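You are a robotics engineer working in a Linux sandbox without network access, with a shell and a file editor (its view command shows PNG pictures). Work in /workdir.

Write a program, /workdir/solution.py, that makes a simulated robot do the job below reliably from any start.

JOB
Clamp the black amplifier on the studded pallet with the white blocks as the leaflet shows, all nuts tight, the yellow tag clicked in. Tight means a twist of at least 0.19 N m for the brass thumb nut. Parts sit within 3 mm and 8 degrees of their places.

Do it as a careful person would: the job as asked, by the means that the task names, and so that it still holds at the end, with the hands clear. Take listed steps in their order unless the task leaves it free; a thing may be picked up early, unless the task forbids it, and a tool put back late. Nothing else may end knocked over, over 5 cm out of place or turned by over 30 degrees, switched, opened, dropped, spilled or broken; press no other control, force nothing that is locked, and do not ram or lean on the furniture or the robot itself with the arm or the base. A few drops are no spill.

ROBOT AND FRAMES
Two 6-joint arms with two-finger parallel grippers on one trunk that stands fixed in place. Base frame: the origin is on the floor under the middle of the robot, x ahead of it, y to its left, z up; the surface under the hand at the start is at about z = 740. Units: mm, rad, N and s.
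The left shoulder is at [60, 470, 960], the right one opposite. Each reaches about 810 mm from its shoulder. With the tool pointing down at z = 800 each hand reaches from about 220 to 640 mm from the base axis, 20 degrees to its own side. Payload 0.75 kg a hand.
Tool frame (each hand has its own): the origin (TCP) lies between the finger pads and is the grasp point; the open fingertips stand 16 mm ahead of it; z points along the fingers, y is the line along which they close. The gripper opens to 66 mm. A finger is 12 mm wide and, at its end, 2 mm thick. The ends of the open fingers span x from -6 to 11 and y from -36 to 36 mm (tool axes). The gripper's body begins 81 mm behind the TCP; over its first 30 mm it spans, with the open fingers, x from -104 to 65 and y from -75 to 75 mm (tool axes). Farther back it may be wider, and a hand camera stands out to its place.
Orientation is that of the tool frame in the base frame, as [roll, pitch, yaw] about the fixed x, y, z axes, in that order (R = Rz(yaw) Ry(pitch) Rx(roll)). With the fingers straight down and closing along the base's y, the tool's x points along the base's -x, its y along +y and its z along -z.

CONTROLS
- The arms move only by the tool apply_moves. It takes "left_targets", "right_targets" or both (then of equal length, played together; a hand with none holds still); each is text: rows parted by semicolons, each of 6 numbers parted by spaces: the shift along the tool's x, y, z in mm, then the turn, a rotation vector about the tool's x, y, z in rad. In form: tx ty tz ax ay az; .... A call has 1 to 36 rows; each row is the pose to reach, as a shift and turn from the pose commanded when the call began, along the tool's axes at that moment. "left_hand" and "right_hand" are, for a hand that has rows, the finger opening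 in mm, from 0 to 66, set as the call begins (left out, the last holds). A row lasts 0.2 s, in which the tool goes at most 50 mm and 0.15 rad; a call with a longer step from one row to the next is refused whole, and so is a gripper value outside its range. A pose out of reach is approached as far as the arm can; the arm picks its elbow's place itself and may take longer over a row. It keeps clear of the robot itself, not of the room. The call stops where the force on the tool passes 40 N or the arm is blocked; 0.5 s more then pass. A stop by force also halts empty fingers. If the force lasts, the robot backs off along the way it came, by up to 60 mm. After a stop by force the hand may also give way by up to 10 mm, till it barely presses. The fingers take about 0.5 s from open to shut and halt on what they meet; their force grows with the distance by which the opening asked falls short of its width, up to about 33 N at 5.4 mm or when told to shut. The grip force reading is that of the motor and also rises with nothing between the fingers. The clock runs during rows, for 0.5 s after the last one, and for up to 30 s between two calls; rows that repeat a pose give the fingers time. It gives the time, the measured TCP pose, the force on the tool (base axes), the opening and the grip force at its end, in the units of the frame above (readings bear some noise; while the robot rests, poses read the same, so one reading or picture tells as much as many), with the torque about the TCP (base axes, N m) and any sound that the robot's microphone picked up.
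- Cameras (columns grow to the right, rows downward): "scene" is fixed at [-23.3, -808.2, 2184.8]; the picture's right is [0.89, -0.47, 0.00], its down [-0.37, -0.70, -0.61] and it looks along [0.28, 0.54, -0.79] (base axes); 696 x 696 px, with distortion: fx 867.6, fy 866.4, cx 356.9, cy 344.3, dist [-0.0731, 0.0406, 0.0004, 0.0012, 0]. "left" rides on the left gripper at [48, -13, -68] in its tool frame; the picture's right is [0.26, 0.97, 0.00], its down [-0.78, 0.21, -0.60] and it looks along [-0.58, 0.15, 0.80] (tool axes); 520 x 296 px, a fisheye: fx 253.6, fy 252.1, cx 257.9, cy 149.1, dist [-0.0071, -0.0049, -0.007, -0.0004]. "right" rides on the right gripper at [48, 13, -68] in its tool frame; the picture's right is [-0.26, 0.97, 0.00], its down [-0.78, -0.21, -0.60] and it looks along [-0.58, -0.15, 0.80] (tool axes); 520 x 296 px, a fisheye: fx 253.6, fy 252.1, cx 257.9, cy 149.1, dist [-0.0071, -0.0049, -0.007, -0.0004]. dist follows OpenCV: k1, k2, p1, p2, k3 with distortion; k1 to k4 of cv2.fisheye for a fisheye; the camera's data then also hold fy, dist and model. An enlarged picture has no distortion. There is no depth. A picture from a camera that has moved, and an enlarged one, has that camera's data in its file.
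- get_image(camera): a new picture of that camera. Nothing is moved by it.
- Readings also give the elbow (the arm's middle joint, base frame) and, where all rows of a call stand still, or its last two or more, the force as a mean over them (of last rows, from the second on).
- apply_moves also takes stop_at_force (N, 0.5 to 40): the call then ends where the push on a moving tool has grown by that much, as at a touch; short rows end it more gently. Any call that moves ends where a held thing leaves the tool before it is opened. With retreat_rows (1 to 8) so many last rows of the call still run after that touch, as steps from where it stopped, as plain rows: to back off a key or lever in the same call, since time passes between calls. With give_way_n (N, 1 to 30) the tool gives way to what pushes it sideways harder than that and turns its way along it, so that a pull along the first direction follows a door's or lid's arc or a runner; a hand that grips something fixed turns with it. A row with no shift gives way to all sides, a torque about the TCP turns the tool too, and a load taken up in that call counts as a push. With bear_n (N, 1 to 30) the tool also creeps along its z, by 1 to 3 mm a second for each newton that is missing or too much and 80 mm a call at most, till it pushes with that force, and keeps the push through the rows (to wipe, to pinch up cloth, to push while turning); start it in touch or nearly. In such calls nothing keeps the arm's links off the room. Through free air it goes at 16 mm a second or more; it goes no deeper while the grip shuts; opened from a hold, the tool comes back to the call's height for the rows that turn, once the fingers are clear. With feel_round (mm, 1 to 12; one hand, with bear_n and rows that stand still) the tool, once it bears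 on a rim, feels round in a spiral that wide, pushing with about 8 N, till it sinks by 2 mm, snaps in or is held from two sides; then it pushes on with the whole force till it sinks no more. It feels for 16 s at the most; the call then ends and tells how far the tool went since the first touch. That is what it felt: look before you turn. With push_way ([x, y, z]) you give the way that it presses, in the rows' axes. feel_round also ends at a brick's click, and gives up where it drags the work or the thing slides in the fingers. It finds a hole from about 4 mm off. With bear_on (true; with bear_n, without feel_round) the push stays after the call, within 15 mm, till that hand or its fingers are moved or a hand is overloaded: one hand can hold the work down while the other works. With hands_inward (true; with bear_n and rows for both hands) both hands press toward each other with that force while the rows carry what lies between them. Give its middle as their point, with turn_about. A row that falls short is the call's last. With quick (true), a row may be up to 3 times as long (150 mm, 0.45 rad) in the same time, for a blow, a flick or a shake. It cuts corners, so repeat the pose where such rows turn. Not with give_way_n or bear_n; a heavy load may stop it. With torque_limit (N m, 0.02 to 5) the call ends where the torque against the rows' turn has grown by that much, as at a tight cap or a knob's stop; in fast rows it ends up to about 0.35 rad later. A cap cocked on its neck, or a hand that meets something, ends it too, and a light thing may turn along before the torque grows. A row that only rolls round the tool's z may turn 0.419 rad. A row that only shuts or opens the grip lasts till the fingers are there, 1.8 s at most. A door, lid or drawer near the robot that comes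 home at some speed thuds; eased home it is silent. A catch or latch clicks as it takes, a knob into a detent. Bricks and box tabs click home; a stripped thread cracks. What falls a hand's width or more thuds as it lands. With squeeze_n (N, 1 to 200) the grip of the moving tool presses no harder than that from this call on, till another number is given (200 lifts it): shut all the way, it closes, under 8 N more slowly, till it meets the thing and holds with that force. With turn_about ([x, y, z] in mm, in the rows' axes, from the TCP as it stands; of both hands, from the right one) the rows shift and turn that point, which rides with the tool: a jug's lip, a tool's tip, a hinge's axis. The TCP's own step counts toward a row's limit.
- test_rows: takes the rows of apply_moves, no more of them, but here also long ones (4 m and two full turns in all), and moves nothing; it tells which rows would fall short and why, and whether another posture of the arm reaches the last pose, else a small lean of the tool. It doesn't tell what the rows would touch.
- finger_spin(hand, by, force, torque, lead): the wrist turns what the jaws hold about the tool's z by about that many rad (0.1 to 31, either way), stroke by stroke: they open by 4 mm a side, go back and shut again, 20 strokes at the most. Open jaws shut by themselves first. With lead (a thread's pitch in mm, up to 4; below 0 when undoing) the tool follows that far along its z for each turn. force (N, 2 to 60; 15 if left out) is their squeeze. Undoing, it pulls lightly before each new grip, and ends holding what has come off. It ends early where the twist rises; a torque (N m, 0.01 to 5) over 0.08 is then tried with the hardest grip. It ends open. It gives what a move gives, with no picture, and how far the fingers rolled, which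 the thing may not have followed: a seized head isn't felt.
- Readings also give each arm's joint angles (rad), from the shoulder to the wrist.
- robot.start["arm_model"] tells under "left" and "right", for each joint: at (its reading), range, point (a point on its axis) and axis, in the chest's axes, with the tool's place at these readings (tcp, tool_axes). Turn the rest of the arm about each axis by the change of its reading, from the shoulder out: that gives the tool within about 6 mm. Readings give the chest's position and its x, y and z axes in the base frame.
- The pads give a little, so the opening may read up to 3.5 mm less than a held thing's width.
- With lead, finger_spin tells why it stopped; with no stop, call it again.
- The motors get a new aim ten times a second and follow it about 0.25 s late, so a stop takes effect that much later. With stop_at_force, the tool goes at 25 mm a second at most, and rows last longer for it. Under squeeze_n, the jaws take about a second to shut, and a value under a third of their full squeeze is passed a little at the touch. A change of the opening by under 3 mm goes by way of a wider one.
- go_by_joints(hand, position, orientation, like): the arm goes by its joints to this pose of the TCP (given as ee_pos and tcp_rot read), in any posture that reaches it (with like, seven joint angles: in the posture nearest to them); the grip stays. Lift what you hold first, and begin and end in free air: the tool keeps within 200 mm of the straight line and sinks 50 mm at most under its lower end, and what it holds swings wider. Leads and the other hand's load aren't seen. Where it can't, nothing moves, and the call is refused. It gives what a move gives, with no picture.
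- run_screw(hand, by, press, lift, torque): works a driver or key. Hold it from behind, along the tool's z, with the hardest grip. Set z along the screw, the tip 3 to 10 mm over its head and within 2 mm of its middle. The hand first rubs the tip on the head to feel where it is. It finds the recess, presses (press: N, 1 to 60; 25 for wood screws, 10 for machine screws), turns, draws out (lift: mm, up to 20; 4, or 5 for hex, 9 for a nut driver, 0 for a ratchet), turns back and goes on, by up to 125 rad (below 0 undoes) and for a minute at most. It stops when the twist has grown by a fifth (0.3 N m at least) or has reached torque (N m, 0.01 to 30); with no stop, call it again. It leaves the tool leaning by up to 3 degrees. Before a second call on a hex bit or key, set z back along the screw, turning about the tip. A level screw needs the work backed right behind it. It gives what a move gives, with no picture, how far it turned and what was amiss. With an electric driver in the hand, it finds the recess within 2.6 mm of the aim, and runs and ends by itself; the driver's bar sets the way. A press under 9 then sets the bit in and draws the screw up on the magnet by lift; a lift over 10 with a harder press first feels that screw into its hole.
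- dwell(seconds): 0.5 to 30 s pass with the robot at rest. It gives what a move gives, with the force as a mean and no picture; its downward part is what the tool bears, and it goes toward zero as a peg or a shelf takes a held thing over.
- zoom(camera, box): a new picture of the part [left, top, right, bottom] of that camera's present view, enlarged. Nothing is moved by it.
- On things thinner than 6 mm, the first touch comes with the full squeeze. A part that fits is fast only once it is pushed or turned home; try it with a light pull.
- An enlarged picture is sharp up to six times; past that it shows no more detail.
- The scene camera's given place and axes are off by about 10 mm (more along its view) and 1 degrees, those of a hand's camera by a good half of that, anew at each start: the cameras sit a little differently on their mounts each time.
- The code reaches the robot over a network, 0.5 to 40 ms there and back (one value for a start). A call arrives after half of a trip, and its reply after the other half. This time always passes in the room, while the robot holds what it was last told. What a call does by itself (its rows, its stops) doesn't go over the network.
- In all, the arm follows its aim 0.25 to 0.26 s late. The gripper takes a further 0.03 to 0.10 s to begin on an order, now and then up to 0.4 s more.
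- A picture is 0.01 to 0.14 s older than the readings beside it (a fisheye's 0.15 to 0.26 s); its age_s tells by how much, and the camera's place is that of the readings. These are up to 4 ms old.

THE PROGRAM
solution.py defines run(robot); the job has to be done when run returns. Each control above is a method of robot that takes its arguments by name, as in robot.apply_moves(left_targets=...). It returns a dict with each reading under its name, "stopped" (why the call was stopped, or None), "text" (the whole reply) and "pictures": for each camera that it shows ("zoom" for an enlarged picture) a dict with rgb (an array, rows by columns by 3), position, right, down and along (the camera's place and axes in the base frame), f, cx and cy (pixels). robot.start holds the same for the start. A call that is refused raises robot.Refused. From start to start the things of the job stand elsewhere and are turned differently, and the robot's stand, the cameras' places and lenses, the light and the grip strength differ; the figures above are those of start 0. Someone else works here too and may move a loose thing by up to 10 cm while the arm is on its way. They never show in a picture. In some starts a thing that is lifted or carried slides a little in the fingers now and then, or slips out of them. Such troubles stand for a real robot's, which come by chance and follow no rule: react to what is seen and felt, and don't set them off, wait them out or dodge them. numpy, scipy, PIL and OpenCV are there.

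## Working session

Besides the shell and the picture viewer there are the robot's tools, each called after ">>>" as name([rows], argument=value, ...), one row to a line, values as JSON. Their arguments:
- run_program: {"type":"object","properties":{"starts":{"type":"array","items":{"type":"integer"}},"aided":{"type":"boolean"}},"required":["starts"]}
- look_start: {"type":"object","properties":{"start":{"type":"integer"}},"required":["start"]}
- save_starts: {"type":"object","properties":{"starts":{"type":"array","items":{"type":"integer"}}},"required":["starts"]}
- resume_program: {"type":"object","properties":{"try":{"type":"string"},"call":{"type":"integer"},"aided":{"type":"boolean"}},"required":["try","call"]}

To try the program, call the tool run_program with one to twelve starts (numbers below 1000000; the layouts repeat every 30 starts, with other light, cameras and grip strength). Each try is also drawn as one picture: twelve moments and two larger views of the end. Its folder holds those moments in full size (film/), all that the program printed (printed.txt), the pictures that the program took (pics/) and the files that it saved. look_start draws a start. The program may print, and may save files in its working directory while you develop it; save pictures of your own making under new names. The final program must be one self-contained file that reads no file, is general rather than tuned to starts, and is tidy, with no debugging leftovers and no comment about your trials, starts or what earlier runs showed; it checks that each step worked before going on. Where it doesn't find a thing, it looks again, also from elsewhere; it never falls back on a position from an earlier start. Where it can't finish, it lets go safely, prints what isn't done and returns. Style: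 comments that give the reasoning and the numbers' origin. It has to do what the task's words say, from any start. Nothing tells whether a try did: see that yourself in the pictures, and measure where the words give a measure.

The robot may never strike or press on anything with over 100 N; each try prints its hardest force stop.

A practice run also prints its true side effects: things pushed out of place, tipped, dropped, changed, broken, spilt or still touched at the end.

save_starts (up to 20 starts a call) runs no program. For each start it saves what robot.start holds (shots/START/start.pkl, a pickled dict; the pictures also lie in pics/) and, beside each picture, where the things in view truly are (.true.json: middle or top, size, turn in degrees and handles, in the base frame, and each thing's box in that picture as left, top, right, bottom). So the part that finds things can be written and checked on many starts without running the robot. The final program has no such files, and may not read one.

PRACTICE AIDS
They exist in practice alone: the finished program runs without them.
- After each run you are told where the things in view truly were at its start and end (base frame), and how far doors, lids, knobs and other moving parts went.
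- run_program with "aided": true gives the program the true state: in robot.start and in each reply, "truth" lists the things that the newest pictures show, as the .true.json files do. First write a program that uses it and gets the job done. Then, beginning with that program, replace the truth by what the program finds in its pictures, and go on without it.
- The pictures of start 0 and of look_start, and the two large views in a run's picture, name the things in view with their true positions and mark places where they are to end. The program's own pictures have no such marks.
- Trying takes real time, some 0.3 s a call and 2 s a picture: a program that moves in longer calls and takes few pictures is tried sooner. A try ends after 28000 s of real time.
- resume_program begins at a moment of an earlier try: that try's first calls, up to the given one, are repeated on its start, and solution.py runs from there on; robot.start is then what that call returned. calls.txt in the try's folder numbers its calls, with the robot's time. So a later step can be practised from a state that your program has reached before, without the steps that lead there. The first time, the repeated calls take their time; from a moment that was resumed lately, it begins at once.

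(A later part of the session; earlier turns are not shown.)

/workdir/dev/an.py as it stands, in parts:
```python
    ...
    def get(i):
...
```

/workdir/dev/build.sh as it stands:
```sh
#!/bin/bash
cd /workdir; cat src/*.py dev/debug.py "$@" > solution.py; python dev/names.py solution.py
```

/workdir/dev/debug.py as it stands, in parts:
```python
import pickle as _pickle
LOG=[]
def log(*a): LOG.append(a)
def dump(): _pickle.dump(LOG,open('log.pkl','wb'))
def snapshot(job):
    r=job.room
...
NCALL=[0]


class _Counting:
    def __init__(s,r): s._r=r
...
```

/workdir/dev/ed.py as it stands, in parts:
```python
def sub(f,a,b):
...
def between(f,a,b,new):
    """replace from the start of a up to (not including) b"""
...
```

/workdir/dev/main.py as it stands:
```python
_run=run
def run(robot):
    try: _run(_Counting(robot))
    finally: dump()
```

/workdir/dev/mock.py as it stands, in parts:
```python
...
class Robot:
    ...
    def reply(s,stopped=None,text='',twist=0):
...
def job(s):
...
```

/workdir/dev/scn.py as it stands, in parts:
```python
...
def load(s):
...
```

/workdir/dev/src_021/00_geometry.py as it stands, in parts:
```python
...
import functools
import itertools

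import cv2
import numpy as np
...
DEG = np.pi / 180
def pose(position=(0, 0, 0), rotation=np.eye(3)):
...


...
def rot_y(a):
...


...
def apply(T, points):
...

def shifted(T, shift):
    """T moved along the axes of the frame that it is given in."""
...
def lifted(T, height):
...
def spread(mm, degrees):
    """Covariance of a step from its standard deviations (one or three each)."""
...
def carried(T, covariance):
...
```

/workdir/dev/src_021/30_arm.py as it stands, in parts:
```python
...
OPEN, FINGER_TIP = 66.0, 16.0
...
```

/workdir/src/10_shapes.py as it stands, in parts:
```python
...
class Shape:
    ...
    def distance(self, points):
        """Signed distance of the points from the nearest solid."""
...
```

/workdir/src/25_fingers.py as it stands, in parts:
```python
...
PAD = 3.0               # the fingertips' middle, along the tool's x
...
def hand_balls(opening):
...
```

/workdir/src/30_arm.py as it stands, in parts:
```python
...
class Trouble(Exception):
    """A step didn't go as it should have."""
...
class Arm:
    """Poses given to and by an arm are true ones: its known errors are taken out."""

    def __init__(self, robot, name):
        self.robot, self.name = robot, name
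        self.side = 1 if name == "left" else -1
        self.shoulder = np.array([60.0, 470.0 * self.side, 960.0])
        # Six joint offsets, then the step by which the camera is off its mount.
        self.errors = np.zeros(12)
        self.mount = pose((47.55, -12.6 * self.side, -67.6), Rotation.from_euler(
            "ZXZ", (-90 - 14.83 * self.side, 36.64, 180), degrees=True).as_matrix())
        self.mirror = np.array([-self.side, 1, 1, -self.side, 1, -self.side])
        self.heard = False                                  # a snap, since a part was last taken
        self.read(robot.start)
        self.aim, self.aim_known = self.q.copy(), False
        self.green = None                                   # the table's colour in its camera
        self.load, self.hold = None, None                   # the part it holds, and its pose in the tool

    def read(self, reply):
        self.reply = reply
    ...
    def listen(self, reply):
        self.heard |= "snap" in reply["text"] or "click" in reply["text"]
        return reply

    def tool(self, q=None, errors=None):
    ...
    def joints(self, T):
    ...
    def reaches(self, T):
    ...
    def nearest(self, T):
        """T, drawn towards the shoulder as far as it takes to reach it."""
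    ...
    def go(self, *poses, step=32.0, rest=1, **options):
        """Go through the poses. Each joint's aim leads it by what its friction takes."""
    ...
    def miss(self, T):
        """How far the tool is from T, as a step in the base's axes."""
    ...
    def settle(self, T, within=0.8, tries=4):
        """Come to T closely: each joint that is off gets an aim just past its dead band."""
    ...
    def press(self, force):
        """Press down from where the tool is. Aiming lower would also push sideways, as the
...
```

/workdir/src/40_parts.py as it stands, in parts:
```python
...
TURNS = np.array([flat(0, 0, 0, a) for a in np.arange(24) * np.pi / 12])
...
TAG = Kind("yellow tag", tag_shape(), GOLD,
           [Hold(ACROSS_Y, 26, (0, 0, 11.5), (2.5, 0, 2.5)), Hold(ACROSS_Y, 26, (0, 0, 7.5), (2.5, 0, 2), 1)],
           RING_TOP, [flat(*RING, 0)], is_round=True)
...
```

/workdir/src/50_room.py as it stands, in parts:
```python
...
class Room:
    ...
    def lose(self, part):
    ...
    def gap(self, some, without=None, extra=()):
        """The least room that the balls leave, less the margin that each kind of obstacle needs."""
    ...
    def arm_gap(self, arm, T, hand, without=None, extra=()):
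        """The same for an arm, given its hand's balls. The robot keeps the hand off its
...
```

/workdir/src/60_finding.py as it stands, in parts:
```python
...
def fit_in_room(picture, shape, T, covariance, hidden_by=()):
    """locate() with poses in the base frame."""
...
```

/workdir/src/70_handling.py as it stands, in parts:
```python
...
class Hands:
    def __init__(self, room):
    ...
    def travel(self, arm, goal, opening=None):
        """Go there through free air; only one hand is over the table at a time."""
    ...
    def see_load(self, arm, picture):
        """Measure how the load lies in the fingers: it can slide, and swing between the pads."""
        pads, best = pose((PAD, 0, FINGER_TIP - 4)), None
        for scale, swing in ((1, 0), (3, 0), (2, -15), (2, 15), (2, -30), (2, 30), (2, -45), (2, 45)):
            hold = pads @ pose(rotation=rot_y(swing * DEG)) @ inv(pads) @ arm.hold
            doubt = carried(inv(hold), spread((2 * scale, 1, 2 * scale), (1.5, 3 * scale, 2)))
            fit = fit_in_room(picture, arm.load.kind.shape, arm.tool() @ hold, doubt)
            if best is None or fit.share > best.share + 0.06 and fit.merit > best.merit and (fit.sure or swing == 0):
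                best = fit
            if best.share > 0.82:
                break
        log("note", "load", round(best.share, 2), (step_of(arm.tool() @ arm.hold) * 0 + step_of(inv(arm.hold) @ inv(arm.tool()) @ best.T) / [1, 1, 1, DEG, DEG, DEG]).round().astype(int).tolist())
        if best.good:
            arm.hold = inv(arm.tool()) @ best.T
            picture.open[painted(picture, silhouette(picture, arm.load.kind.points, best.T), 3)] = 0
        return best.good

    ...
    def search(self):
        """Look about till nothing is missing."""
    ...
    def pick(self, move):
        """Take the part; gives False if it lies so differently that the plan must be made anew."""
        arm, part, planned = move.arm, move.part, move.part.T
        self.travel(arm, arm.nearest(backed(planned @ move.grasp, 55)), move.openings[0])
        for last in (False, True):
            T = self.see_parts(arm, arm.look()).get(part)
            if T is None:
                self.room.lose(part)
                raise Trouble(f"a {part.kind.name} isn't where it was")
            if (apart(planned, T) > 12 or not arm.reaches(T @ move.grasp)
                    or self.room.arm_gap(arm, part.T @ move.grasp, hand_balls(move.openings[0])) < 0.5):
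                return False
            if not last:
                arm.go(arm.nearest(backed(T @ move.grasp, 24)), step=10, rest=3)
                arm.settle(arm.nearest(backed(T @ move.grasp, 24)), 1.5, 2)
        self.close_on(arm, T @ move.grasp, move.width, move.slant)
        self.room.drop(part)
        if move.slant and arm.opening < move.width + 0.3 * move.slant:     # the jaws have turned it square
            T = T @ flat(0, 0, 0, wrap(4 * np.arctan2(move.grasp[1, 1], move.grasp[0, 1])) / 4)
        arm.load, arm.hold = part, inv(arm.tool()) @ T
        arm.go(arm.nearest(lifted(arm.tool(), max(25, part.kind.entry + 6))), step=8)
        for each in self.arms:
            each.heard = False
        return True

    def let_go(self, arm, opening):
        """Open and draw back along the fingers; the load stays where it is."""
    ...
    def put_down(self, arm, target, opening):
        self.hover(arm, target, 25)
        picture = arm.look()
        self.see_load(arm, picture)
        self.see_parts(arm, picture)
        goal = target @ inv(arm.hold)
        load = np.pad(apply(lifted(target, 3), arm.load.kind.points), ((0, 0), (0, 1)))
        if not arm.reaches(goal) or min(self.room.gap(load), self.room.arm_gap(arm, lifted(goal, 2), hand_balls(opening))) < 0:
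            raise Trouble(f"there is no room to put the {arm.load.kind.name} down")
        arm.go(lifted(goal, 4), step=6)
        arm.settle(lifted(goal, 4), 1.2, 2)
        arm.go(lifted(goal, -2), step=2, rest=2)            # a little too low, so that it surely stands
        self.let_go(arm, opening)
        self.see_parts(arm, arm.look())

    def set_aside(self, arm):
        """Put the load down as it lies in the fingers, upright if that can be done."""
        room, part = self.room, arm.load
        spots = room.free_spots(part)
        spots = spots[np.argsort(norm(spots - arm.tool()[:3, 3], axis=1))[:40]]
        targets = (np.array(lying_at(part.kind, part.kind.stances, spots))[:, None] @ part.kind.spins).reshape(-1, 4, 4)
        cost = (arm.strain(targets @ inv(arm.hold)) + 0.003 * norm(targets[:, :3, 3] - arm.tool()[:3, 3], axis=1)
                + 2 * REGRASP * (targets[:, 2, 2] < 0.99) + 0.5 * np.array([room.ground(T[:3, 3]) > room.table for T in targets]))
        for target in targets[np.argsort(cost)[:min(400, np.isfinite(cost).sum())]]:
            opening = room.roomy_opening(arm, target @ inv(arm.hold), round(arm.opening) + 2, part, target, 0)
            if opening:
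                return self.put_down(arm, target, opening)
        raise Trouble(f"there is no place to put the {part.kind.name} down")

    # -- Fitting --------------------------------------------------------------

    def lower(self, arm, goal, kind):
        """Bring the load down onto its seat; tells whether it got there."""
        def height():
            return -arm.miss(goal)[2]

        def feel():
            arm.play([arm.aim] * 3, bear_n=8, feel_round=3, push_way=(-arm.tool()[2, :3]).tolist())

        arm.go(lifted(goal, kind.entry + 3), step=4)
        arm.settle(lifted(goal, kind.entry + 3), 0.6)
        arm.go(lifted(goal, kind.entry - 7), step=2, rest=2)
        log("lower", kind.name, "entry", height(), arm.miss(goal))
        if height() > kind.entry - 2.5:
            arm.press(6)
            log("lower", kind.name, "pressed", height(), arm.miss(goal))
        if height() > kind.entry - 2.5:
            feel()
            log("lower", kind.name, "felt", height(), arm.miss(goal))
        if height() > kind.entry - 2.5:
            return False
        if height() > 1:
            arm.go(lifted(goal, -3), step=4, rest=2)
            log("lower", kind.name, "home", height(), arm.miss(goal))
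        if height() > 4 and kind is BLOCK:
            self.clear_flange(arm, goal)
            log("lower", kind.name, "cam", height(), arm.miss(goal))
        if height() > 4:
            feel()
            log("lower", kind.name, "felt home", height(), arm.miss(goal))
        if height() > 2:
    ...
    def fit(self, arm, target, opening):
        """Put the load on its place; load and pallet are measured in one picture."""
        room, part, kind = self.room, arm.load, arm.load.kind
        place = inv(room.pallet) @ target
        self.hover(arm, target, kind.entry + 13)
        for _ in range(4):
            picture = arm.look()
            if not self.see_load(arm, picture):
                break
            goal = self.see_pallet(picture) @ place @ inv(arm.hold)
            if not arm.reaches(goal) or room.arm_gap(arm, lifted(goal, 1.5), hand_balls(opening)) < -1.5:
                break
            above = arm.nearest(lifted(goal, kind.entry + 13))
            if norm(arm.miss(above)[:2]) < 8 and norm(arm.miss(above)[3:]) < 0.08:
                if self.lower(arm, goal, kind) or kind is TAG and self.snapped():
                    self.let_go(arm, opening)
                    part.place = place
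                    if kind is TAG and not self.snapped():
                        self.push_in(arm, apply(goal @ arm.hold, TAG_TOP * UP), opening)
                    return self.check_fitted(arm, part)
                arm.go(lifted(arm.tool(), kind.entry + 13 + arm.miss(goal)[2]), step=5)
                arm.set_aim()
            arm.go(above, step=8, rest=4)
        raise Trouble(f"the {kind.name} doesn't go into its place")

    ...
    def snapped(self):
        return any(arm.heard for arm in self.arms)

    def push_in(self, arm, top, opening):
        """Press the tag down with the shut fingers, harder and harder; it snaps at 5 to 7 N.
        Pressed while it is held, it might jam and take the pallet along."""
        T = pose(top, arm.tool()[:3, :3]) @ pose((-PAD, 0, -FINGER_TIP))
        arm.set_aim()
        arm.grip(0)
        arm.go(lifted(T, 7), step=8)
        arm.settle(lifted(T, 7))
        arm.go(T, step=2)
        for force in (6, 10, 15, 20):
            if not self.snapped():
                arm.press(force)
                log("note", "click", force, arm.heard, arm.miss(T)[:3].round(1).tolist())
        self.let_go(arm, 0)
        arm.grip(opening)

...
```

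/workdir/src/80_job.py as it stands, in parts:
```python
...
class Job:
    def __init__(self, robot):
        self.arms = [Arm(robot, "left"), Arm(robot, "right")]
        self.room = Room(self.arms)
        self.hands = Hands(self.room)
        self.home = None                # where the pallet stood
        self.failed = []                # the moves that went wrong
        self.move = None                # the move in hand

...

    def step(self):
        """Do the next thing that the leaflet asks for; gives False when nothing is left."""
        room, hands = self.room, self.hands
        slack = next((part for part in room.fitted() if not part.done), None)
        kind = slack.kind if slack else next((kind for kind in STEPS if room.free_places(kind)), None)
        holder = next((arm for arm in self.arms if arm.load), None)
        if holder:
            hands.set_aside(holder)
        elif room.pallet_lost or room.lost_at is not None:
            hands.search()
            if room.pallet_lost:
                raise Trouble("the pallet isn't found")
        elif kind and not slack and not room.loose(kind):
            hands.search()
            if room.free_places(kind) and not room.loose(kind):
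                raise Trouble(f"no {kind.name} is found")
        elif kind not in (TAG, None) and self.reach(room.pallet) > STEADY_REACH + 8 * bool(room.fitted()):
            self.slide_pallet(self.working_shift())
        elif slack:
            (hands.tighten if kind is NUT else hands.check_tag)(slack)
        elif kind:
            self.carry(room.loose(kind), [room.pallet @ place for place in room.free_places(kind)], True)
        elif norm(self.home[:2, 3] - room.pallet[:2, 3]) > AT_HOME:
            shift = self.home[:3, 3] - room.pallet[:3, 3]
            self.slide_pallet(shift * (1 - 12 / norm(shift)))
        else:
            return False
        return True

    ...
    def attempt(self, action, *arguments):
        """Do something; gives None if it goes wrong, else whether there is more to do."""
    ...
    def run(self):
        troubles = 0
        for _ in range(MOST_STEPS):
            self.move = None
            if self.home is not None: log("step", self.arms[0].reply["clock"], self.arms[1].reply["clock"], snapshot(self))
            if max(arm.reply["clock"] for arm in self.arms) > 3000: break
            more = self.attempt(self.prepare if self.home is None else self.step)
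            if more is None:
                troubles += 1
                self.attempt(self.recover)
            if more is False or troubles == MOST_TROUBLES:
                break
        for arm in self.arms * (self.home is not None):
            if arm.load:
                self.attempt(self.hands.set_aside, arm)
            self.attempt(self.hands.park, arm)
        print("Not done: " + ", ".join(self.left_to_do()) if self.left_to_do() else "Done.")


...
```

```bash
cd /workdir/dev; cat ed.py mock.py an2.py; python - <<'E'
import pickle,glob,re,collections
c=collections.Counter()
for f in sorted(glob.glob('../runs/027*/log.pkl')+glob.glob('../runs/026*/log.pkl')+glob.glob('../runs/025*/log.pkl')):
    L=pickle.load(open(f,'rb'))
    seq=[]
    for e in L:
        if e[0]=='play':
            for l in e[5]['text'].split('\n'):
                if 'heard' in l: c[l]+=1; seq.append((e[5]['clock'],l))
    print(f,seq)
print(c)
E
```

```text
def sub(f,a,b):
    f='/workdir/src/'+f; s=open(f).read(); assert s.count(a)==1,(f,a,s.count(a)); open(f,'w').write(s.replace(a,b))
def between(f,a,b,new):
    """replace from the start of a up to (not including) b"""
    f='/workdir/src/'+f; s=open(f).read(); assert s.count(a)==1,(f,a,s.count(a)); i=s.index(a); j=s.index(b,i+1) if b else len(s); open(f,'w').write(s[:i]+new+s[j:])
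# the real Hands and Job code on a kinematic robot with perfect sight
from lay import *
import debug,traceback
FEET={10:(709,-9,1),11:(727,78,3),12:(652,-3,-1),13:(700,-99,0),16:(703,105,-6),22:(712,-69,6),9:(697,39,1),14:(709,-180,-5)}
G=globals()
class Robot:
    class Refused(Exception): pass
    def __init__(s,room,seed):
        s.room=room; s.clock=0; s.cmd={}; s.open={'left':66,'right':66}; s.width=0; s.turn=0; s.notes=[]; s.snap=False; s.worst=99; s.calls=0
        s.arm={a.name:a for a in room.arms}; rng=np.random.default_rng(seed)
        for a in room.arms:
            a.robot=s; a.errors[:6]=rng.normal(0,1.5*DEG,6); a.q=a.joints(parking(a)); a.aim=a.q-a.sag(a.q); s.cmd[a.name]=a.aim.copy(); a.opening=66
    def reply(s,stopped=None,text='',twist=0):
        r=dict(stopped=stopped,text=text,clock=s.clock)
        for n,a in s.arm.items():
            q=s.cmd[n]+a.sag(s.cmd[n])
            r[n+'_joint angles']=np.insert(q*a.mirror,2,0); r[n+'_gripper_width']=s.open[n]; r[n+'_ft_torque']=[0,0,twist]
        return r
    def go_by_joints(s,hand,position,orientation,like):
        s.cmd[hand]=np.delete(like,2)*s.arm[hand].mirror; s.clock+=2; return s.reply()
    def apply_moves(s,**k):
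        n='left' if 'left_targets' in k else 'right'; a=s.arm[n]; s.calls+=1
        rows=np.array([[float(v) for v in r.split()] for r in k[n+'_targets'].split(';')]); assert 1<=len(rows)<=36
        T0=forward(a.shoulder,s.cmd[n]); prev=np.eye(4); text=''; stopped=None; twist=0
        if n+'_hand' in k: s.open[n]=max(k[n+'_hand'],s.width) if k[n+'_hand']<1 else k[n+'_hand']
        for r in rows:
            M=motion(r); st=step_of(inv(prev)@M); prev=M
            only=norm(st[:5])<0.02
            if norm(st[:3])>50 or norm(st[3:])>(0.419 if only else 0.15): raise s.Refused(f'step {st}')
            q=inverse(a.shoulder,T0@M); before=s.cmd[n]
            if norm(forward(a.shoulder,q)-T0@M)>0.5: text='out of reach'; s.notes.append('OUT')
            if abs(q-before).max()>0.6: s.notes.append(f'JUMP{abs(q-before).argmax()}')
            s.cmd[n]=q; s.clock+=0.2
            if only and s.open[n]<25 and a.load is None and s.width>20:
                s.turn+=q[5]-before[5]; twist=0.09+0.63*max(0,s.turn-6.9*2*np.pi)
                if 'torque_limit' in k and twist>0.17: stopped='torque'; s.turn=6.9*2*np.pi+0.05; break
            if s.free:
                hand=hand_balls(round(s.open[n])); T=a.tool(q+a.sag(q))
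                g=s.room.arm_gap(a,T,hand)
                if g<-2.5: s.notes.append(f'gap{g:.0f}')
        s.clock+=0.6
        if s.snap: text='heard: snap'; s.snap=False
        return s.reply(stopped,text,twist)
    free=False
class F: pass
def fit_fake(picture,shape,T,*a):
    f=F(); f.T=T; f.good=f.sure=True; f.share=1; return f
import lib
lib.fit_in_room=fit_fake
def look(s,*a,**k): s.robot.clock+=1; return None
Arm.look=look
Hands.see_load=lambda s,arm,p:True
Hands.see_pallet=lambda s,p:s.room.pallet
Hands.see_parts=lambda s,arm,p:{x:x.T for x in s.room.loose()}
def search(s): raise SystemExit
Hands.search=search
_close=Hands.close_on
def close_on(s,arm,T,width,slant=0):
    arm.robot.width=width-0.5+0.6*slant; _close(s,arm,T,width,slant)
Hands.close_on=close_on
_tight=Hands.tighten
def tighten(s,nut):
    s.arms[0].robot.turn=0; _tight(s,nut); s.arms[0].robot.notes.append('T')
Hands.tighten=tighten
_press=Arm.press
def press(s,force):
    s.robot.snap=s.load is None; return s.play([s.aim]*3)
Arm.press=press
_move=Hands.move
def move(s,arm,goal,opening):
    arm.robot.free=True
    try: _move(s,arm,goal,opening)
    finally: arm.robot.free=False
Hands.move=move
_pick=Hands.pick
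def pick(s,m):
    s.arms[0].robot.notes.append(f"{'~' if m.slant else ''}{m.part.kind.name.split()[-1][0]}{m.arm.name[0].upper()}{180-tilt_of(m.part.T@m.grasp)/DEG:.0f}/{180-tilt_of(m.target@m.grasp)/DEG:.0f}{'' if m.is_last else '>'}"); return _pick(s,m)
Hands.pick=pick
_drag=Hands.drag
def drag(s,shift,yaw):
    _drag(s,shift,yaw); s.arms[0].robot.notes.append(f"D{shift[:2].round().astype(int).tolist()}{wrap(yaw_of(s.room.pallet)-yaw)/DEG:.0f}")
Hands.drag=drag
def job(s):
    room=layout(s)
    if s in FEET: room.set_leaflet(flat(*FEET[s][:2],740,FEET[s][2]*DEG))
    if room.leaflet is None:
        x=max(p.T[0,3] for p in room.parts if abs(p.T[1,3]-room.right-390)<230)+60; room.set_leaflet(flat(x,room.right+390,740))
    J=Job.__new__(Job); J.room=room; J.arms=room.arms; J.hands=Hands(room); J.home=room.pallet; J.failed=[]; J.move=None
    return J,Robot(room,s)
def go(J,R):
    tr=0
    for n in range(60):
        debug.LOG.clear(); J.move=None
        try:
            if not J.step(): break
        except (Trouble,R.Refused) as t:
            R.notes.append(f"!!{t}"); tr+=1
            if tr>3: break
            J.recover()
        except SystemExit: R.notes.append('MISSING'); break
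    for a in J.arms: J.hands.park(a)
if __name__=='__main__':
  for s in [int(a) for a in sys.argv[1:]] or range(30):
    J,R=job(s); t0=time.time()
    try: go(J,R)
    except Exception: R.notes.append("CRASH "+traceback.format_exc()[-300:])
    print(s,f'{time.time()-t0:.0f}s clock {R.clock:.0f}',' '.join(k for k,_ in itertools.groupby(R.notes)),J.left_to_do(),flush=True)
from an import *
import re
def rep(r,frm=0,to=10**9):
    L,d=getlog(r); step=-1; line=''; nl=-1; w=[]
    for l in L:
        k=l[0]
        if k=='look': nl+=1
        if k=='step': step+=1
        if not frm<=step<=to: continue
        if k=='step': line+=f"\n#{step} t={max(l[1],l[2]):.0f} c{l[3]['ncall']} p{nl+1} "
        elif k=='move': line+=f"{l[1].split()[-1]} {l[2][0]} {l[3][:2,3].round().astype(int).tolist()}>{l[5][:2,3].round().astype(int).tolist()} ln{180-tilt_of(l[3]@l[4])/DEG:.0f} {'' if l[6] else 'wait'} "
        elif k=='route' and l[2]<-3: line+=f" route({l[2]:.0f})"
        elif k=='lower': line+=f" {l[2]}={l[3]:.1f}({l[4][0]:.1f},{l[4][1]:.1f})"
        elif k=='fitted': line+=f" FIT{f1(l[2][:3])}{norm(l[2][3:])/DEG:.0f}d {l[3]:.2f}"
        elif k=='stroke':
            if w: line+=f" W{len(w)}:{max(w):.2f}"; w=[]
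            line+=f" s{l[1]:.1f}"+(f"!{l[4]:.1f}" if l[6] else '')+(f"w{l[5]}" if l[5]<22 else '')
        elif k=='wrench': w.append(l[1])
        elif k=='forget': line+=f" FORGET {l[1]}"
        elif k=='trouble': line+=f"\n  !! {l[1][:90]}"
        elif k=='note' and l[1]!='open': line+=" <"+" ".join(str(x) for x in l[1:])+">"
        elif k=='play':
            m=re.search(r'first touch: (\[.*?\])',l[5]['text'])
            if m: line+=' {'+m.group(1)+'}'
            if l[5]['stopped'] and 'bear_n' in l[4] and 'sank' not in l[5]['stopped']: line+='{'+l[5]['stopped'][28:80]+'}'
            if 'heard' in l[5]['text']: line+=' {'+re.search(r'heard.*',l[5]['text']).group(0)+'}'
    print(r,line)
if __name__=='__main__':
    rep(sys.argv[1],*[int(x) for x in sys.argv[2:]])
../runs/025_start34/log.pkl []
../runs/025_start60/log.pkl []
../runs/025_start72/log.pkl []
../runs/026_start66/log.pkl []
../runs/026_start70/log.pkl []
../runs/026_start71/log.pkl []
../runs/026_start73/log.pkl []
../runs/026_start76/log.pkl []
../runs/026_start82/log.pkl []
../runs/027_start100/log.pkl [(1870.5, 'heard: snap')]
../runs/027_start101/log.pkl [(1562.3, 'heard: snap')]
../runs/027_start102/log.pkl [(1919.8, 'heard: snap')]
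../runs/027_start103/log.pkl []
../runs/027_start104/log.pkl []
../runs/027_start106/log.pkl [(1908.3, 'heard: snap')]
../runs/027_start109/log.pkl [(1571.0, 'heard: snap')]
../runs/027_start112/log.pkl [(1672.8, 'heard: snap')]
../runs/027_start115/log.pkl [(1539.5, 'heard: snap')]
../runs/027_start94/log.pkl [(1464.9, 'heard: snap')]
../runs/027_start96/log.pkl [(1623.8, 'heard: snap')]
../runs/027_start99/log.pkl [(1678.8, 'heard: snap'), (1681.2, 'heard: pop')]
Counter({'heard: snap': 10, 'heard: pop': 1})
```

```bash
cd /workdir/dev; python an2.py 027_start99 | tail -8; python - <<'E'
import pickle,glob,re,collections
c=collections.Counter()
for f in sorted(glob.glob('../runs/0*/log.pkl')):
    try: L=pickle.load(open(f,'rb'))
    except Exception as e: continue
    seq=[]
    for e in L:
        if e[0]=='play' and isinstance(e[-1],dict):
            for l in e[-1].get('text','').split('\n'):
                if re.search('heard|snap|click|pop|thud|sound',l): c[l[:150]]+=1; seq.append((e[-1]['clock'],l[:60]))
    if seq: print(f,seq)
print(c)
L=pickle.load(open('../runs/027_start99/log.pkl','rb'))
for e in L:
    if e[0]=='play' and e[5]['clock']>1668: print(e[5]['clock'],e[1],e[4],e[5][e[1]+'_ee_pos'],e[5][e[1]+'_gripper_width'],e[5][e[1]+'_wrist_force'],e[5]['stopped'],re.findall('heard.*',e[5]['text']))
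E
cat ../runs/027_start99/printed.txt; ls ../runs/027_start99
```

```text
#23 t=1406 c731 p146 nut l [634, 15]>[311, -47] ln45 wait 
#24 t=1416 c734 p147 nut l [634, 13]>[281, -47] ln52 wait  <load 0.91 [-2, 0, 1, -1, -1, 0]>
#25 t=1463 c759 p151 nut l [281, -50]>[452, 169] ln0   <load 0.83 [0, 1, -1, -2, 0, 0]> entry=1.2(-0.0,-0.8) home=-0.3(-0.3,-0.1) FIT[0.2, 0.1, -1.7]0d 0.88
#26 t=1505 c784 p155  <nut 0.89 [-0.1, 0.2, 0.2]> s23.7 <nut 0.8 [-0.1, 0.1, 0.3]> s22.8 <nut 0.86 [-0.1, 0.1, 0.5]> s22.0 <nut 0.77 [-0.2, 0.2, 0.3]> s21.2 <nut 0.79 [-0.0, 0.0, 0.6]> s20.4 <nut 0.76 [-0.0, -0.0, 0.6]> s19.5 <nut 0.8 [-0.2, 0.2, 0.3]> s18.7 <nut 0.79 [-0.4, -0.0, 0.5]> s18.3!0.1 <nut 0.83 [0.2, -0.1, -0.6]> W5:0.40 s18.3w21.0
#27 t=1645 c862 p164 tag l [621, 126]>[325, 18] ln22   <load 0.94 [2, 0, 1, 0, 0, 0]> entry=3.8(-0.6,0.3) pressed=3.8(-0.0,0.5) {[-0.7, 1.0, -4.0]} felt=0.2(0.1,-0.6) {heard: snap} {heard: pop} FIT[0.2, -0.2, -0.5]1d 0.82
#28 t=1684 c886 p168 
#29 t=1684 c886 p168 
#30 t=1706 c899 p170 
Trouble: a blue rest isn't where it was
Trouble: the white block doesn't go into its place
Done.
calls.txt
film
film.png
log.pkl
pics
printed.txt
solution.pyTraceback (most recent call last):
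  File "<stdin>", line 8, in <module>
KeyError: 0
```

```bash
cd /workdir/dev; python - <<'E'
import pickle,glob,re,collections
L=pickle.load(open('../runs/027_start99/log.pkl','rb'))
for e in L:
    if e[0]=='play' and 1668<e[5]['clock']<1686: print(e[5]['clock'],e[1],e[4],e[5][e[1]+'_ee_pos'],e[5][e[1]+'_gripper_width'],e[5][e[1]+'_wrist_force'],e[5]['stopped'],re.findall('heard.*',e[5]['text']))
E
for s in 94 96 100 101 102 106 109 112 115; do python an2.py 027_start$s | grep -a "tag.*FIT"; done
```

```text
1669.1 left {} [324.2, 26.2, 783.1] 24.7 [0.7, -0.2, 0.9] None []
1670.2 left {} [324.3, 26.3, 782.9] 24.7 [-0.2, -0.4, 2.1] None []
1671.3 left {} [324.8, 27.3, 782.7] 24.7 [-2.5, 3.6, 1.1] None []
1673.5 left {} [325.6, 25.4, 778.0] 24.7 [-0.8, 1.0, 4.8] None []
1674.6 left {} [325.7, 25.8, 777.9] 24.7 [4.1, -9.1, 5.7] None []
1677.9 left {'bear_n': 8, 'feel_round': 3, 'push_way': [0.3852395398867116, -0.0005691260637155215, 0.922816435161077]} [325.1, 26.6, 774.1] 24.7 [-0.8, 0.9, 2.4] stopped in row 3 (left hand): it sank and bears again, or is held from two sides; the commanded pose is now the measured one []
1678.8 left {} [325.0, 26.5, 774.2] 24.7 [-1.6, 1.1, 0.4] None ['heard: snap']
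1681.2 left {} [324.1, 26.1, 774.3] 41.5 [-0.6, 0.4, 0.2] None ['heard: pop']
1682.3 left {} [321.7, 33.5, 790.1] 41.5 [2.4, -4.0, -3.3] None []
1684.2 left {} [317.6, 45.5, 815.2] 41.5 [2.8, -4.4, -2.0] None []
#19 t=1412 c744 p140 tag r [280, 75]>[515, -202] ln0   <load 0.78 [0, -1, 0, 0, 0, 0]> entry=2.6(-0.6,0.4) home=-0.6(-0.9,0.3) {heard: snap} <click 6 True [0.6, -0.3, -0.0]> FIT[0.2, -0.1, -0.6]0d 0.83
#24 t=1577 c820 p155 tag l [627, 143]>[311, -21] ln22   <load 0.94 [0, -2, 1, 0, 0, 0]> entry=2.7(0.2,1.4) home=1.6(-0.9,1.4) {heard: snap} <click 6 True [1.2, -3.0, -2.0]> FIT[0.1, -0.4, -0.4]1d 0.90
#33 t=1846 c959 p200 tag l [432, 302]>[308, -21] ln0   <load 0.79 [-1, 0, 0, 0, -1, 0]> entry=1.1(-0.7,0.2) {heard: snap} home=-1.4(-0.4,-0.0) FIT[-0.2, -0.1, -0.3]0d 0.96
#24 t=1492 c817 p153 tag l [444, 321]>[280, -96] ln15   <load 0.94 [2, -1, 1, 0, 1, 0]> entry=4.6(-1.4,1.2) pressed=4.3(-1.0,0.4) {[-3.4, 0.7, -3.0]} felt=1.1(1.9,-1.0) home=1.0(1.7,-0.1) {heard: snap} FIT[-0.0, -0.1, -0.2]1d 0.92
#30 t=1882 c967 p191 tag l [433, 300]>[421, 215] ln0   <load 0.78 [1, 1, -1, 1, 1, 0]> entry=2.0(-0.1,0.8) home=-1.0(-0.8,1.1) {heard: snap} <click 6 True [1.1, -1.5, -0.3]> FIT[-0.0, -0.1, -0.2]1d 0.89
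#31 t=1859 c972 p192 tag l [636, 331]>[317, 28] ln8   <load 0.91 [2, -1, 1, 0, 0, 0]> entry=3.7(0.2,1.6) pressed=3.1(-0.3,0.2) home=1.9(-0.8,0.5) {heard: snap} <click 6 True [1.4, -0.3, -0.9]> FIT[0.2, 0.0, -0.5]1d 0.82
#22 t=1526 c787 p153 tag r [603, -92]>[276, -193] ln22   <load 0.91 [-1, 0, -2, 1, 0, 0]> entry=-0.7(-0.1,0.7) {heard: snap} FIT[-0.1, -0.2, -0.2]0d 1.00
#22 t=1621 c867 p149 tag l [678, 272]>[262, 94] ln15   <load 0.86 [0, 1, -2, 0, 0, 0]> entry=-0.0(-0.7,-0.5) {heard: snap} <click 6 True [0.3, -0.9, -0.9]> FIT[0.0, 0.2, -0.2]0d 1.00
#21 t=1479 c788 p144 tag l [471, 308]>[291, -113] ln22   <load 0.95 [0, 0, 1, 0, 0, 0]> entry=4.8(-0.9,0.8) pressed=4.4(-0.1,-0.1) {[-1.0, -0.1, -4.3]} felt=0.3(1.9,1.1) {heard: snap} <click 6 True [-1.5, -1.9, -3.1]> FIT[0.3, -0.1, -0.7]1d 0.86
```

```bash
cd /workdir/dev; cat > /tmp/e.py <<'E'
from ed import *
sub('00_geometry.py','import itertools\n','import itertools\nimport re\n')
sub('30_arm.py','''    def __init__(self, robot, name):
        self.robot, self.name = robot, name
''','''    def __init__(self, robot, name, sounds):
        self.robot, self.name, self.sounds = robot, name, sounds        # both arms share the microphone
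''')
sub('30_arm.py','''        self.heard = False                                  # a snap, since a part was last taken
''','')
sub('30_arm.py','''        self.load, self.hold = None, None                   # the part it holds, and its pose in the tool
''','''        self.load, self.hold = None, None                   # the part it holds, and its pose in the tool
        self.taken_at = None                                # where the tool took that part
''')
sub('30_arm.py','''        self.heard |= "snap" in reply["text"] or "click" in reply["text"]
''','''        self.sounds += re.findall("snap|click|pop", reply["text"])
''')
sub('70_handling.py','''        arm.load, arm.hold = part, inv(arm.tool()) @ T
''','''        arm.load, arm.hold, arm.taken_at = part, inv(arm.tool()) @ T, arm.tool()
''')
sub('70_handling.py','''        for each in self.arms:
            each.heard = False
''','''        arm.sounds.clear()
''')
sub('70_handling.py','''        return any(arm.heard for arm in self.arms)
''','''        """A catch snaps as it takes and pops as it lets go, so the latest sound tells."""
        return self.arms[0].sounds[-1:] in (["snap"], ["click"])
''')
sub('70_handling.py','force, arm.heard, arm.miss','force, self.snapped(), arm.miss')
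between('70_handling.py','''        arm.go(lifted(goal, kind.entry + 3), step=4)
''','''        if height() > 1:
''','''        # The tag's chamfer need only be in the ring's: it is pushed home after it is let go.
        inside = kind.entry - (1.4 if kind is TAG else 2.5)
        arm.go(lifted(goal, kind.entry + 3), step=4)
        arm.settle(lifted(goal, kind.entry + 3), 0.6)
        arm.go(lifted(goal, kind.entry - 7), step=2, rest=2)
        log("lower", kind.name, "entry", height(), arm.miss(goal))
        if height() > inside:
            arm.press(6)
            log("lower", kind.name, "pressed", height(), arm.miss(goal))
        if height() > inside:
            feel()
            log("lower", kind.name, "felt", height(), arm.miss(goal))
        if height() > inside or kind is TAG:
            return height() < inside
''')
sub('70_handling.py','''                if self.lower(arm, goal, kind) or kind is TAG and self.snapped():
''','''                if self.lower(arm, goal, kind) or kind is TAG and self.snapped():
''')
between('70_handling.py','''        pads, best = pose((PAD, 0, FINGER_TIP - 4)), None
''','''        log("note", "load"''','''        shape, pads, best = arm.load.kind.shape, pose((PAD, 0, FINGER_TIP - 4)), None
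        for scale, swing in ((1, 0), (3, 0), (2, -15), (2, 15), (2, -30), (2, 30), (2, -45), (2, 45)):
            hold = pads @ pose(rotation=rot_y(swing * DEG)) @ inv(pads) @ arm.hold
            doubt = carried(inv(hold), spread((2 * scale, 1, 2 * scale), (1.5, 3 * scale, 2)))
            fit = fit_in_room(picture, shape, arm.tool() @ hold, doubt)
            is_held = shape.distance((inv(fit.T) @ arm.tool() @ pads)[:3, 3]) < 5
            if best is None or (fit.share > best.share + 0.06 and fit.merit > best.merit
                                and is_held and (fit.sure or swing == 0)):
                best = fit
            if best.share > 0.82:
                break
''')
between('70_handling.py','''        goal = target @ inv(arm.hold)
        load = ''','''        arm.go(lifted(goal, 4), step=6)
''','''        for shift in [np.zeros(3)] + [mm * turn[:3, 0] for mm in (6, 12) for turn in TURNS[::3]]:
            goal = shifted(target, shift) @ inv(arm.hold)
            load = np.pad(apply(lifted(goal, 3) @ arm.hold, arm.load.kind.points), ((0, 0), (0, 1)))
            if (arm.reaches(goal) and self.room.gap(load) > 0
                    and self.room.arm_gap(arm, lifted(goal, 2), hand_balls(opening)) > 0):
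                break
        else:
            raise Trouble(f"there is no room to put the {arm.load.kind.name} down")
''')
sub('70_handling.py','''        raise Trouble(f"there is no place to put the {part.kind.name} down")
''','''        raise Trouble(f"there is no place to put the {part.kind.name} down")

    def put_back(self, arm):
        """The last resort: let go of the load where it was taken, and look for it anew."""
        part = arm.load
        self.travel(arm, arm.nearest(lifted(arm.taken_at, 25)))
        arm.go(lifted(arm.taken_at, 1), step=4)
        self.let_go(arm, min(arm.opening + 12, OPEN))
        self.room.lose(part)
''')
sub('80_job.py','''        self.arms = [Arm(robot, "left"), Arm(robot, "right")]
''','''        sounds = []
        self.arms = [Arm(robot, "left", sounds), Arm(robot, "right", sounds)]
''')
sub('80_job.py','''        if holder:
            hands.set_aside(holder)
''','''        if holder:
            self.unload(holder)
''')
sub('80_job.py','''    def step(self):
''','''    def unload(self, arm):
        if self.attempt(self.hands.set_aside, arm) is None and arm.load:
            self.hands.put_back(arm)

    def step(self):
''')
sub('80_job.py','''                self.attempt(self.hands.set_aside, arm)
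            self.attempt(self.hands.park''','''                self.attempt(self.unload, arm)
            self.attempt(self.hands.park''')
E
PYTHONPATH=. python /tmp/e.py; grep -n "Arm(" *.py | head -20; cat lib.py lay.py room_of.py
```

```text
an.py:38:        l,f=out[i]; A=Arm(R,l[1]); A.q,A.errors,A.opening=l[2:5]; p=Picture(l[5],l[6]); p.pose=A.tool()@A.eye(); Fingers(A.opening).mask(p,A.eye()); p.arm=A; p.fits=f; p.truth=l[7]; return p
e1.py:3:    arms=[Arm(robot,'left'),Arm(robot,'right')]
e4.py:3:    L,R=Arm(robot,'left'),Arm(robot,'right')
e40.py:14:    arms=[Arm(robot,'left'),Arm(robot,'right')]
e41.py:2:    arm=Arm(robot,'right'); left=Arm(robot,'left')
e5.py:3:    L,R=Arm(robot,'left'),Arm(robot,'right')
e6.py:8:    arms=[Arm(robot,'left'),Arm(robot,'right')]
e_common.py:4:    arms=[Arm(robot,'left'),Arm(robot,'right')]
lay.py:10:    d,tr=load(s); R=type('R',(),{'start':d}); room=Room([Arm(R,'left'),Arm(R,'right')])
mk.py:10:            A=Arm(type('R',(),{'start':START}),cur[1]); A.q,A.errors=cur[2:4]
show.py:8:            A=Arm(R,l[1]); A.q,A.errors,A.opening=l[2:5]; p=Picture(l[5]); p.pose=A.tool()@A.eye(); Fingers(A.opening).mask(p,A.eye()); p.arm=A; p.fits=[]; out.append(p)
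sv.py:11:            A=Arm(R,l[1]); A.q,A.errors,A.opening=l[2:5]
t12.py:20:A=Arm(R,'right'); print(step_of(inv(forward(A.shoulder,zz[2])@A.mount)@Picture(zz[5]).pose))
t13.py:8:    A=[Arm(type('R',(),{'start':d}),n) for n in('left','right')]
t23.py:5:    A=Arm(R,name); pq=None; E=[]; ok=True
t38.py:7:            nl+=1; cur=l; A=Arm(type('R',(),{'start':START}),cur[1]); A.q,A.errors=cur[2:4]; C=A.tool()@A.eye(); got={}
t42.py:10:            nl+=1; A=Arm(R,l[1]); A.q,A.errors=l[2:4]; P=A.tool()@A.eye()
t45.py:3:A={n:Arm(R,n) for n in('left','right')}
t9.py:7:        A=Arm(R,o['arm']); p=Picture(o['pic']); F=Fingers(o['w'])
import os,glob,pickle,json,sys,time
os.environ['OMP_NUM_THREADS']='1'; os.environ['OPENBLAS_NUM_THREADS']='1'
from debug import log
for _f in sorted(glob.glob('/workdir/src/*.py')): exec(compile(open(_f).read(),_f,'exec'))
np.set_printoptions(suppress=True,linewidth=200,precision=2)
def draw(pic,items,scale=2):
    im=cv2.resize(pic.rgb[:,:,::-1],None,fx=scale,fy=scale,interpolation=cv2.INTER_CUBIC)
    for it in items:
        shape,T=it[:2]; scr=it[2] if len(it)>2 else ()
        px,n,_,ch,sg=edge_pixels(pic,shape,T,scr)
        for p,c,s in zip(px,ch,sg): cv2.circle(im,tuple(np.int32(((p+.5)*scale-.5)*16)),16,[(0,0,255),(255,0,255)][c] if s else (0,200,0),-1,cv2.LINE_AA,4)
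    return im
def grid(ims,n,f='/workdir/dev/a.png'):
    h=max(i.shape[0] for i in ims); w=max(i.shape[1] for i in ims)
    ims=[np.pad(i,((0,h-i.shape[0]),(0,w-i.shape[1]),(0,0))) for i in ims]
    while len(ims)%n: ims.append(np.zeros_like(ims[0]))
    cv2.imwrite(f,np.vstack([np.hstack(ims[i:i+n]) for i in range(0,len(ims),n)]))
def last(k=-1): return sorted(glob.glob('/workdir/runs/*'))[k]
def scatter(x,y,c=None,xl=None,yl=None,title='',size=(400,300),dy=5):
    x,y=np.asarray(x,float),np.asarray(y,float); W,H=size; im=np.full((H,W,3),255,np.uint8)
    xl=xl or (x.min(),x.max()+1e-9); yl=yl or (y.min(),y.max()+1e-9)
    X=lambda v:int(10+(v-xl[0])/(xl[1]-xl[0])*(W-20)); Y=lambda v:int(H-10-(v-yl[0])/(yl[1]-yl[0])*(H-20))
    for v in np.arange(np.ceil(yl[0]/dy)*dy,yl[1],dy):
        cv2.line(im,(0,Y(v)),(W,Y(v)),(90,90,90) if abs(v)<1e-9 else (220,220,220),1); cv2.putText(im,f'{v:g}',(0,Y(v)),0,.35,(0,0,0))
    cols=np.random.default_rng(3).integers(0,220,(64,3))
    for i in range(len(x)): cv2.circle(im,(X(x[i]),Y(y[i])),2,cols[int(c[i])%64 if c is not None else 0].tolist(),-1)
    cv2.putText(im,f'{title} x {xl[0]:.2f}..{xl[1]:.2f}',(30,12),0,.45,(0,0,0)); return im
from scn import *
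from debug import log
import builtins
EDGES={0:(198,-290),1:(198,-390),2:(198,-390),3:(198,-490),4:(248,-490),5:(248,-290),6:(248,-340),7:(248,-390),8:(248,-390),9:(248,-290),10:(248,-340),11:(298,-390),12:(198,-390),13:(248,-390),14:(248,-490),15:(248,-440),16:(248,-340),17:(248,-440),18:(198,-290),19:(198,-440),20:(248,-390),21:(198,-290),22:(248,-340),23:(248,-440),24:(198,-390),25:(248,-440),26:(198,-390),27:(198,-490),28:(198,-390),29:(198,-290)}
KINDS={'rest':REST,'amplifier':AMPLIFIER,'block':BLOCK,'nut':NUT,'tag':TAG}
def tpose(t):
    T=flat(t['centre'][0],t['centre'][1],t['foot_top_z'][0],t['yaw']*DEG)
    return T@flat(-7,0,12) if 'pallet' in t['name'] else T
def layout(s):
    d,tr=load(s); R=type('R',(),{'start':d}); room=Room([Arm(R,'left'),Arm(R,'right')])
    f,r=EDGES[s]; room.set_table(f,r,r+780); seen={}
    for k in tr:
        for t in tr[k]: seen[(t['name'],*t['centre'])]=t
    for t in seen.values():
        if 'pallet' in t['name']: room.set_pallet(tpose(t))
        if 'leaflet' in t['name']: room.set_leaflet(flat(*t['centre'][:2],740,t['yaw']*DEG+np.pi/2)@flat(-96,0,0))
        for k in KINDS:
            if k in t['name']: room.parts.append(Part(KINDS[k],tpose(t)))
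    return room
if __name__=='__main__':
    for s in range(30):
        room=layout(s); print(s,len(room.parts),len(room.furniture),end='; ')
from an import *
exec(open('resume.py').read())
def room_of(r,step=0):
    L,d=getlog(r); s=[l for l in L if l[0]=='step'][step][3]
    R=type('R',(),{'start':pickle.load(open('/workdir/shots/2/start.pkl','rb'))}); J=Job(R); restore(J,s); return J
```

```bash
cd /workdir/dev; cat > /tmp/e.py <<'E'
from ed import *
sub('70_handling.py','''        raise Trouble(f"there is no place to put the {part.kind.name} down")
''','''        self.put_back(arm)
''')
sub('80_job.py','''            self.unload(holder)
''','''            hands.set_aside(holder)
''')
sub('80_job.py','''    def unload(self, arm):
        if self.attempt(self.hands.set_aside, arm) is None and arm.load:
            self.hands.put_back(arm)

''','')
sub('80_job.py','''            if arm.load:
                self.attempt(self.unload, arm)
''','''            for unload in (self.hands.set_aside, self.hands.put_back):
                if arm.load:
                    self.attempt(unload, arm)
''')
E
PYTHONPATH=. python /tmp/e.py
sed -i "s/A=Arm(R,l\[1\])/A=Arm(R,l[1],[])/" an.py show.py sv.py
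sed -i "s/room=Room(\[Arm(R,'left'),Arm(R,'right')\])/S=[]; room=Room([Arm(R,'left',S),Arm(R,'right',S)])/" lay.py
grep -n "Arm(" idset.py resume.py pl.py an.py; ./build.sh dev/main.py; timeout 500 python mock.py 0 4 9 10 11 12 13 14
```

```text
an.py:38:        l,f=out[i]; A=Arm(R,l[1],[]); A.q,A.errors,A.opening=l[2:5]; p=Picture(l[5],l[6]); p.pose=A.tool()@A.eye(); Fingers(A.opening).mask(p,A.eye()); p.arm=A; p.fits=f; p.truth=l[7]; return p
0 24s clock 1519 rL0/0 aL8/8 bR15/15 bR0/0> bL0/0 bR0/0> bL0/0 bR22/22> bR0/0> bL8/8 nR8/8 T nR22/22 T nR30/30 T nL30/30 T tL8/8 []
4 17s clock 1459 rL0/0> rR0/0 rL0/0> rR0/0 aL0/0> aR30/30 bR0/0 bR8/8 nR0/0 T nR0/0 T nR0/0 T nR8/8 T tL0/0> tR8/8 []
9 25s clock 1647 D[-20, 20]-0 rL0/0 rL15/15> rL15/15 aL0/0 bR22/22 bR0/0> bL0/0 bR8/8> bL8/8 bR22/22> bL0/0 nR15/15 T nR0/0> nL8/8 T nR30/30 T nL45/45> nL8/8 T tL22/22 D[21, -19]-0 []
10 26s clock 1726 D[-25, 30]-1 rL0/0 ~rL22/22> rR0/0 aL0/0 bR0/0 bR0/0> bL15/15 bR0/0> bL15/15 bR15/15> bL15/15 !!the white block doesn't go into its place bL22/22> bL0/0 nR8/8 T nR22/22 T nR22/22 T nL38/38> nL8/8 T tL0/0 D[27, -29]-1 []
11 17s clock 1496 D[-38, 0]-5 D[-35, 5]-0 rL0/0 rL15/15 aL0/0 bR0/0 bR8/8 ~bR38/38> bL0/0 nR0/0 T nR8/8 T nR15/15 T nR45/45> nL8/8 T tL15/15 D[41, -3]-1 D[27, -1]-1 []
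12 22s clock 1641 rL0/0 rL45/45> rR0/0> rL0/0 aL0/0 bR8/8 bR22/22 bR8/8> bR0/0> bL15/15 bR45/45> bR0/0> bL8/8 nR0/0 T nR15/15 T nR22/22 T nR0/0> nL8/8 T tL15/15 []
13 30s clock 1571 rL0/0 bR0/0 D[-42, 10]-6 D[-38, 15]-2 D[-25, 0]2 rL0/0 rL15/15 aL0/0 bR0/0 bR15/15 bR22/22> bL0/0 bR8/8 nR0/0 T nR0/0 T nR8/8 T nR15/15 T tL22/22 D[41, -10]3 D[34, -9]3 D[21, -5]3 []
14 19s clock 1566 D[-35, -20]-2 rL0/0 rL0/0> rR0/0 aL38/38> aL15/15 bR0/0 bR30/30> bL8/8 nR0/0 T nR0/0 T nR0/0 T nR45/45> nL15/15 T tL0/0> tR15/15 D[35, 21]-2 []
```

```bash
cd /workdir/dev; cat > /tmp/d.py <<'E'
from mock import *
J,R=job(10)
_fit=Hands.fit
def fit(s,arm,target,opening):
    try: return _fit(s,arm,target,opening)
    except Trouble:
        goal=target@inv(arm.hold); print(arm.name,arm.reaches(goal),arm.joints(goal),s.room.arm_gap(arm,lifted(goal,1.5),hand_balls(opening)),[l for l in debug.LOG if l[0]=='lower'],arm.miss(arm.nearest(lifted(goal,45))),arm.joints(lifted(goal,45)),arm.errors); raise SystemExit
Hands.fit=fit
go(J,R)
E
PYTHONPATH=.:$PYTHONPATH timeout 200 python /tmp/d.py
```

```text
left False [-0.75  1.2   0.58 -0.2   1.59  2.33] 6.826048415596187 [] [-1.32 -1.63  3.99 -0.   -0.   -0.  ] [-0.75  1.15  0.53 -0.2   1.69  2.31] [-0.03 -0.02 -0.02  0.01 -0.01  0.    0.    0.    0.    0.    0.    0.  ]
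```

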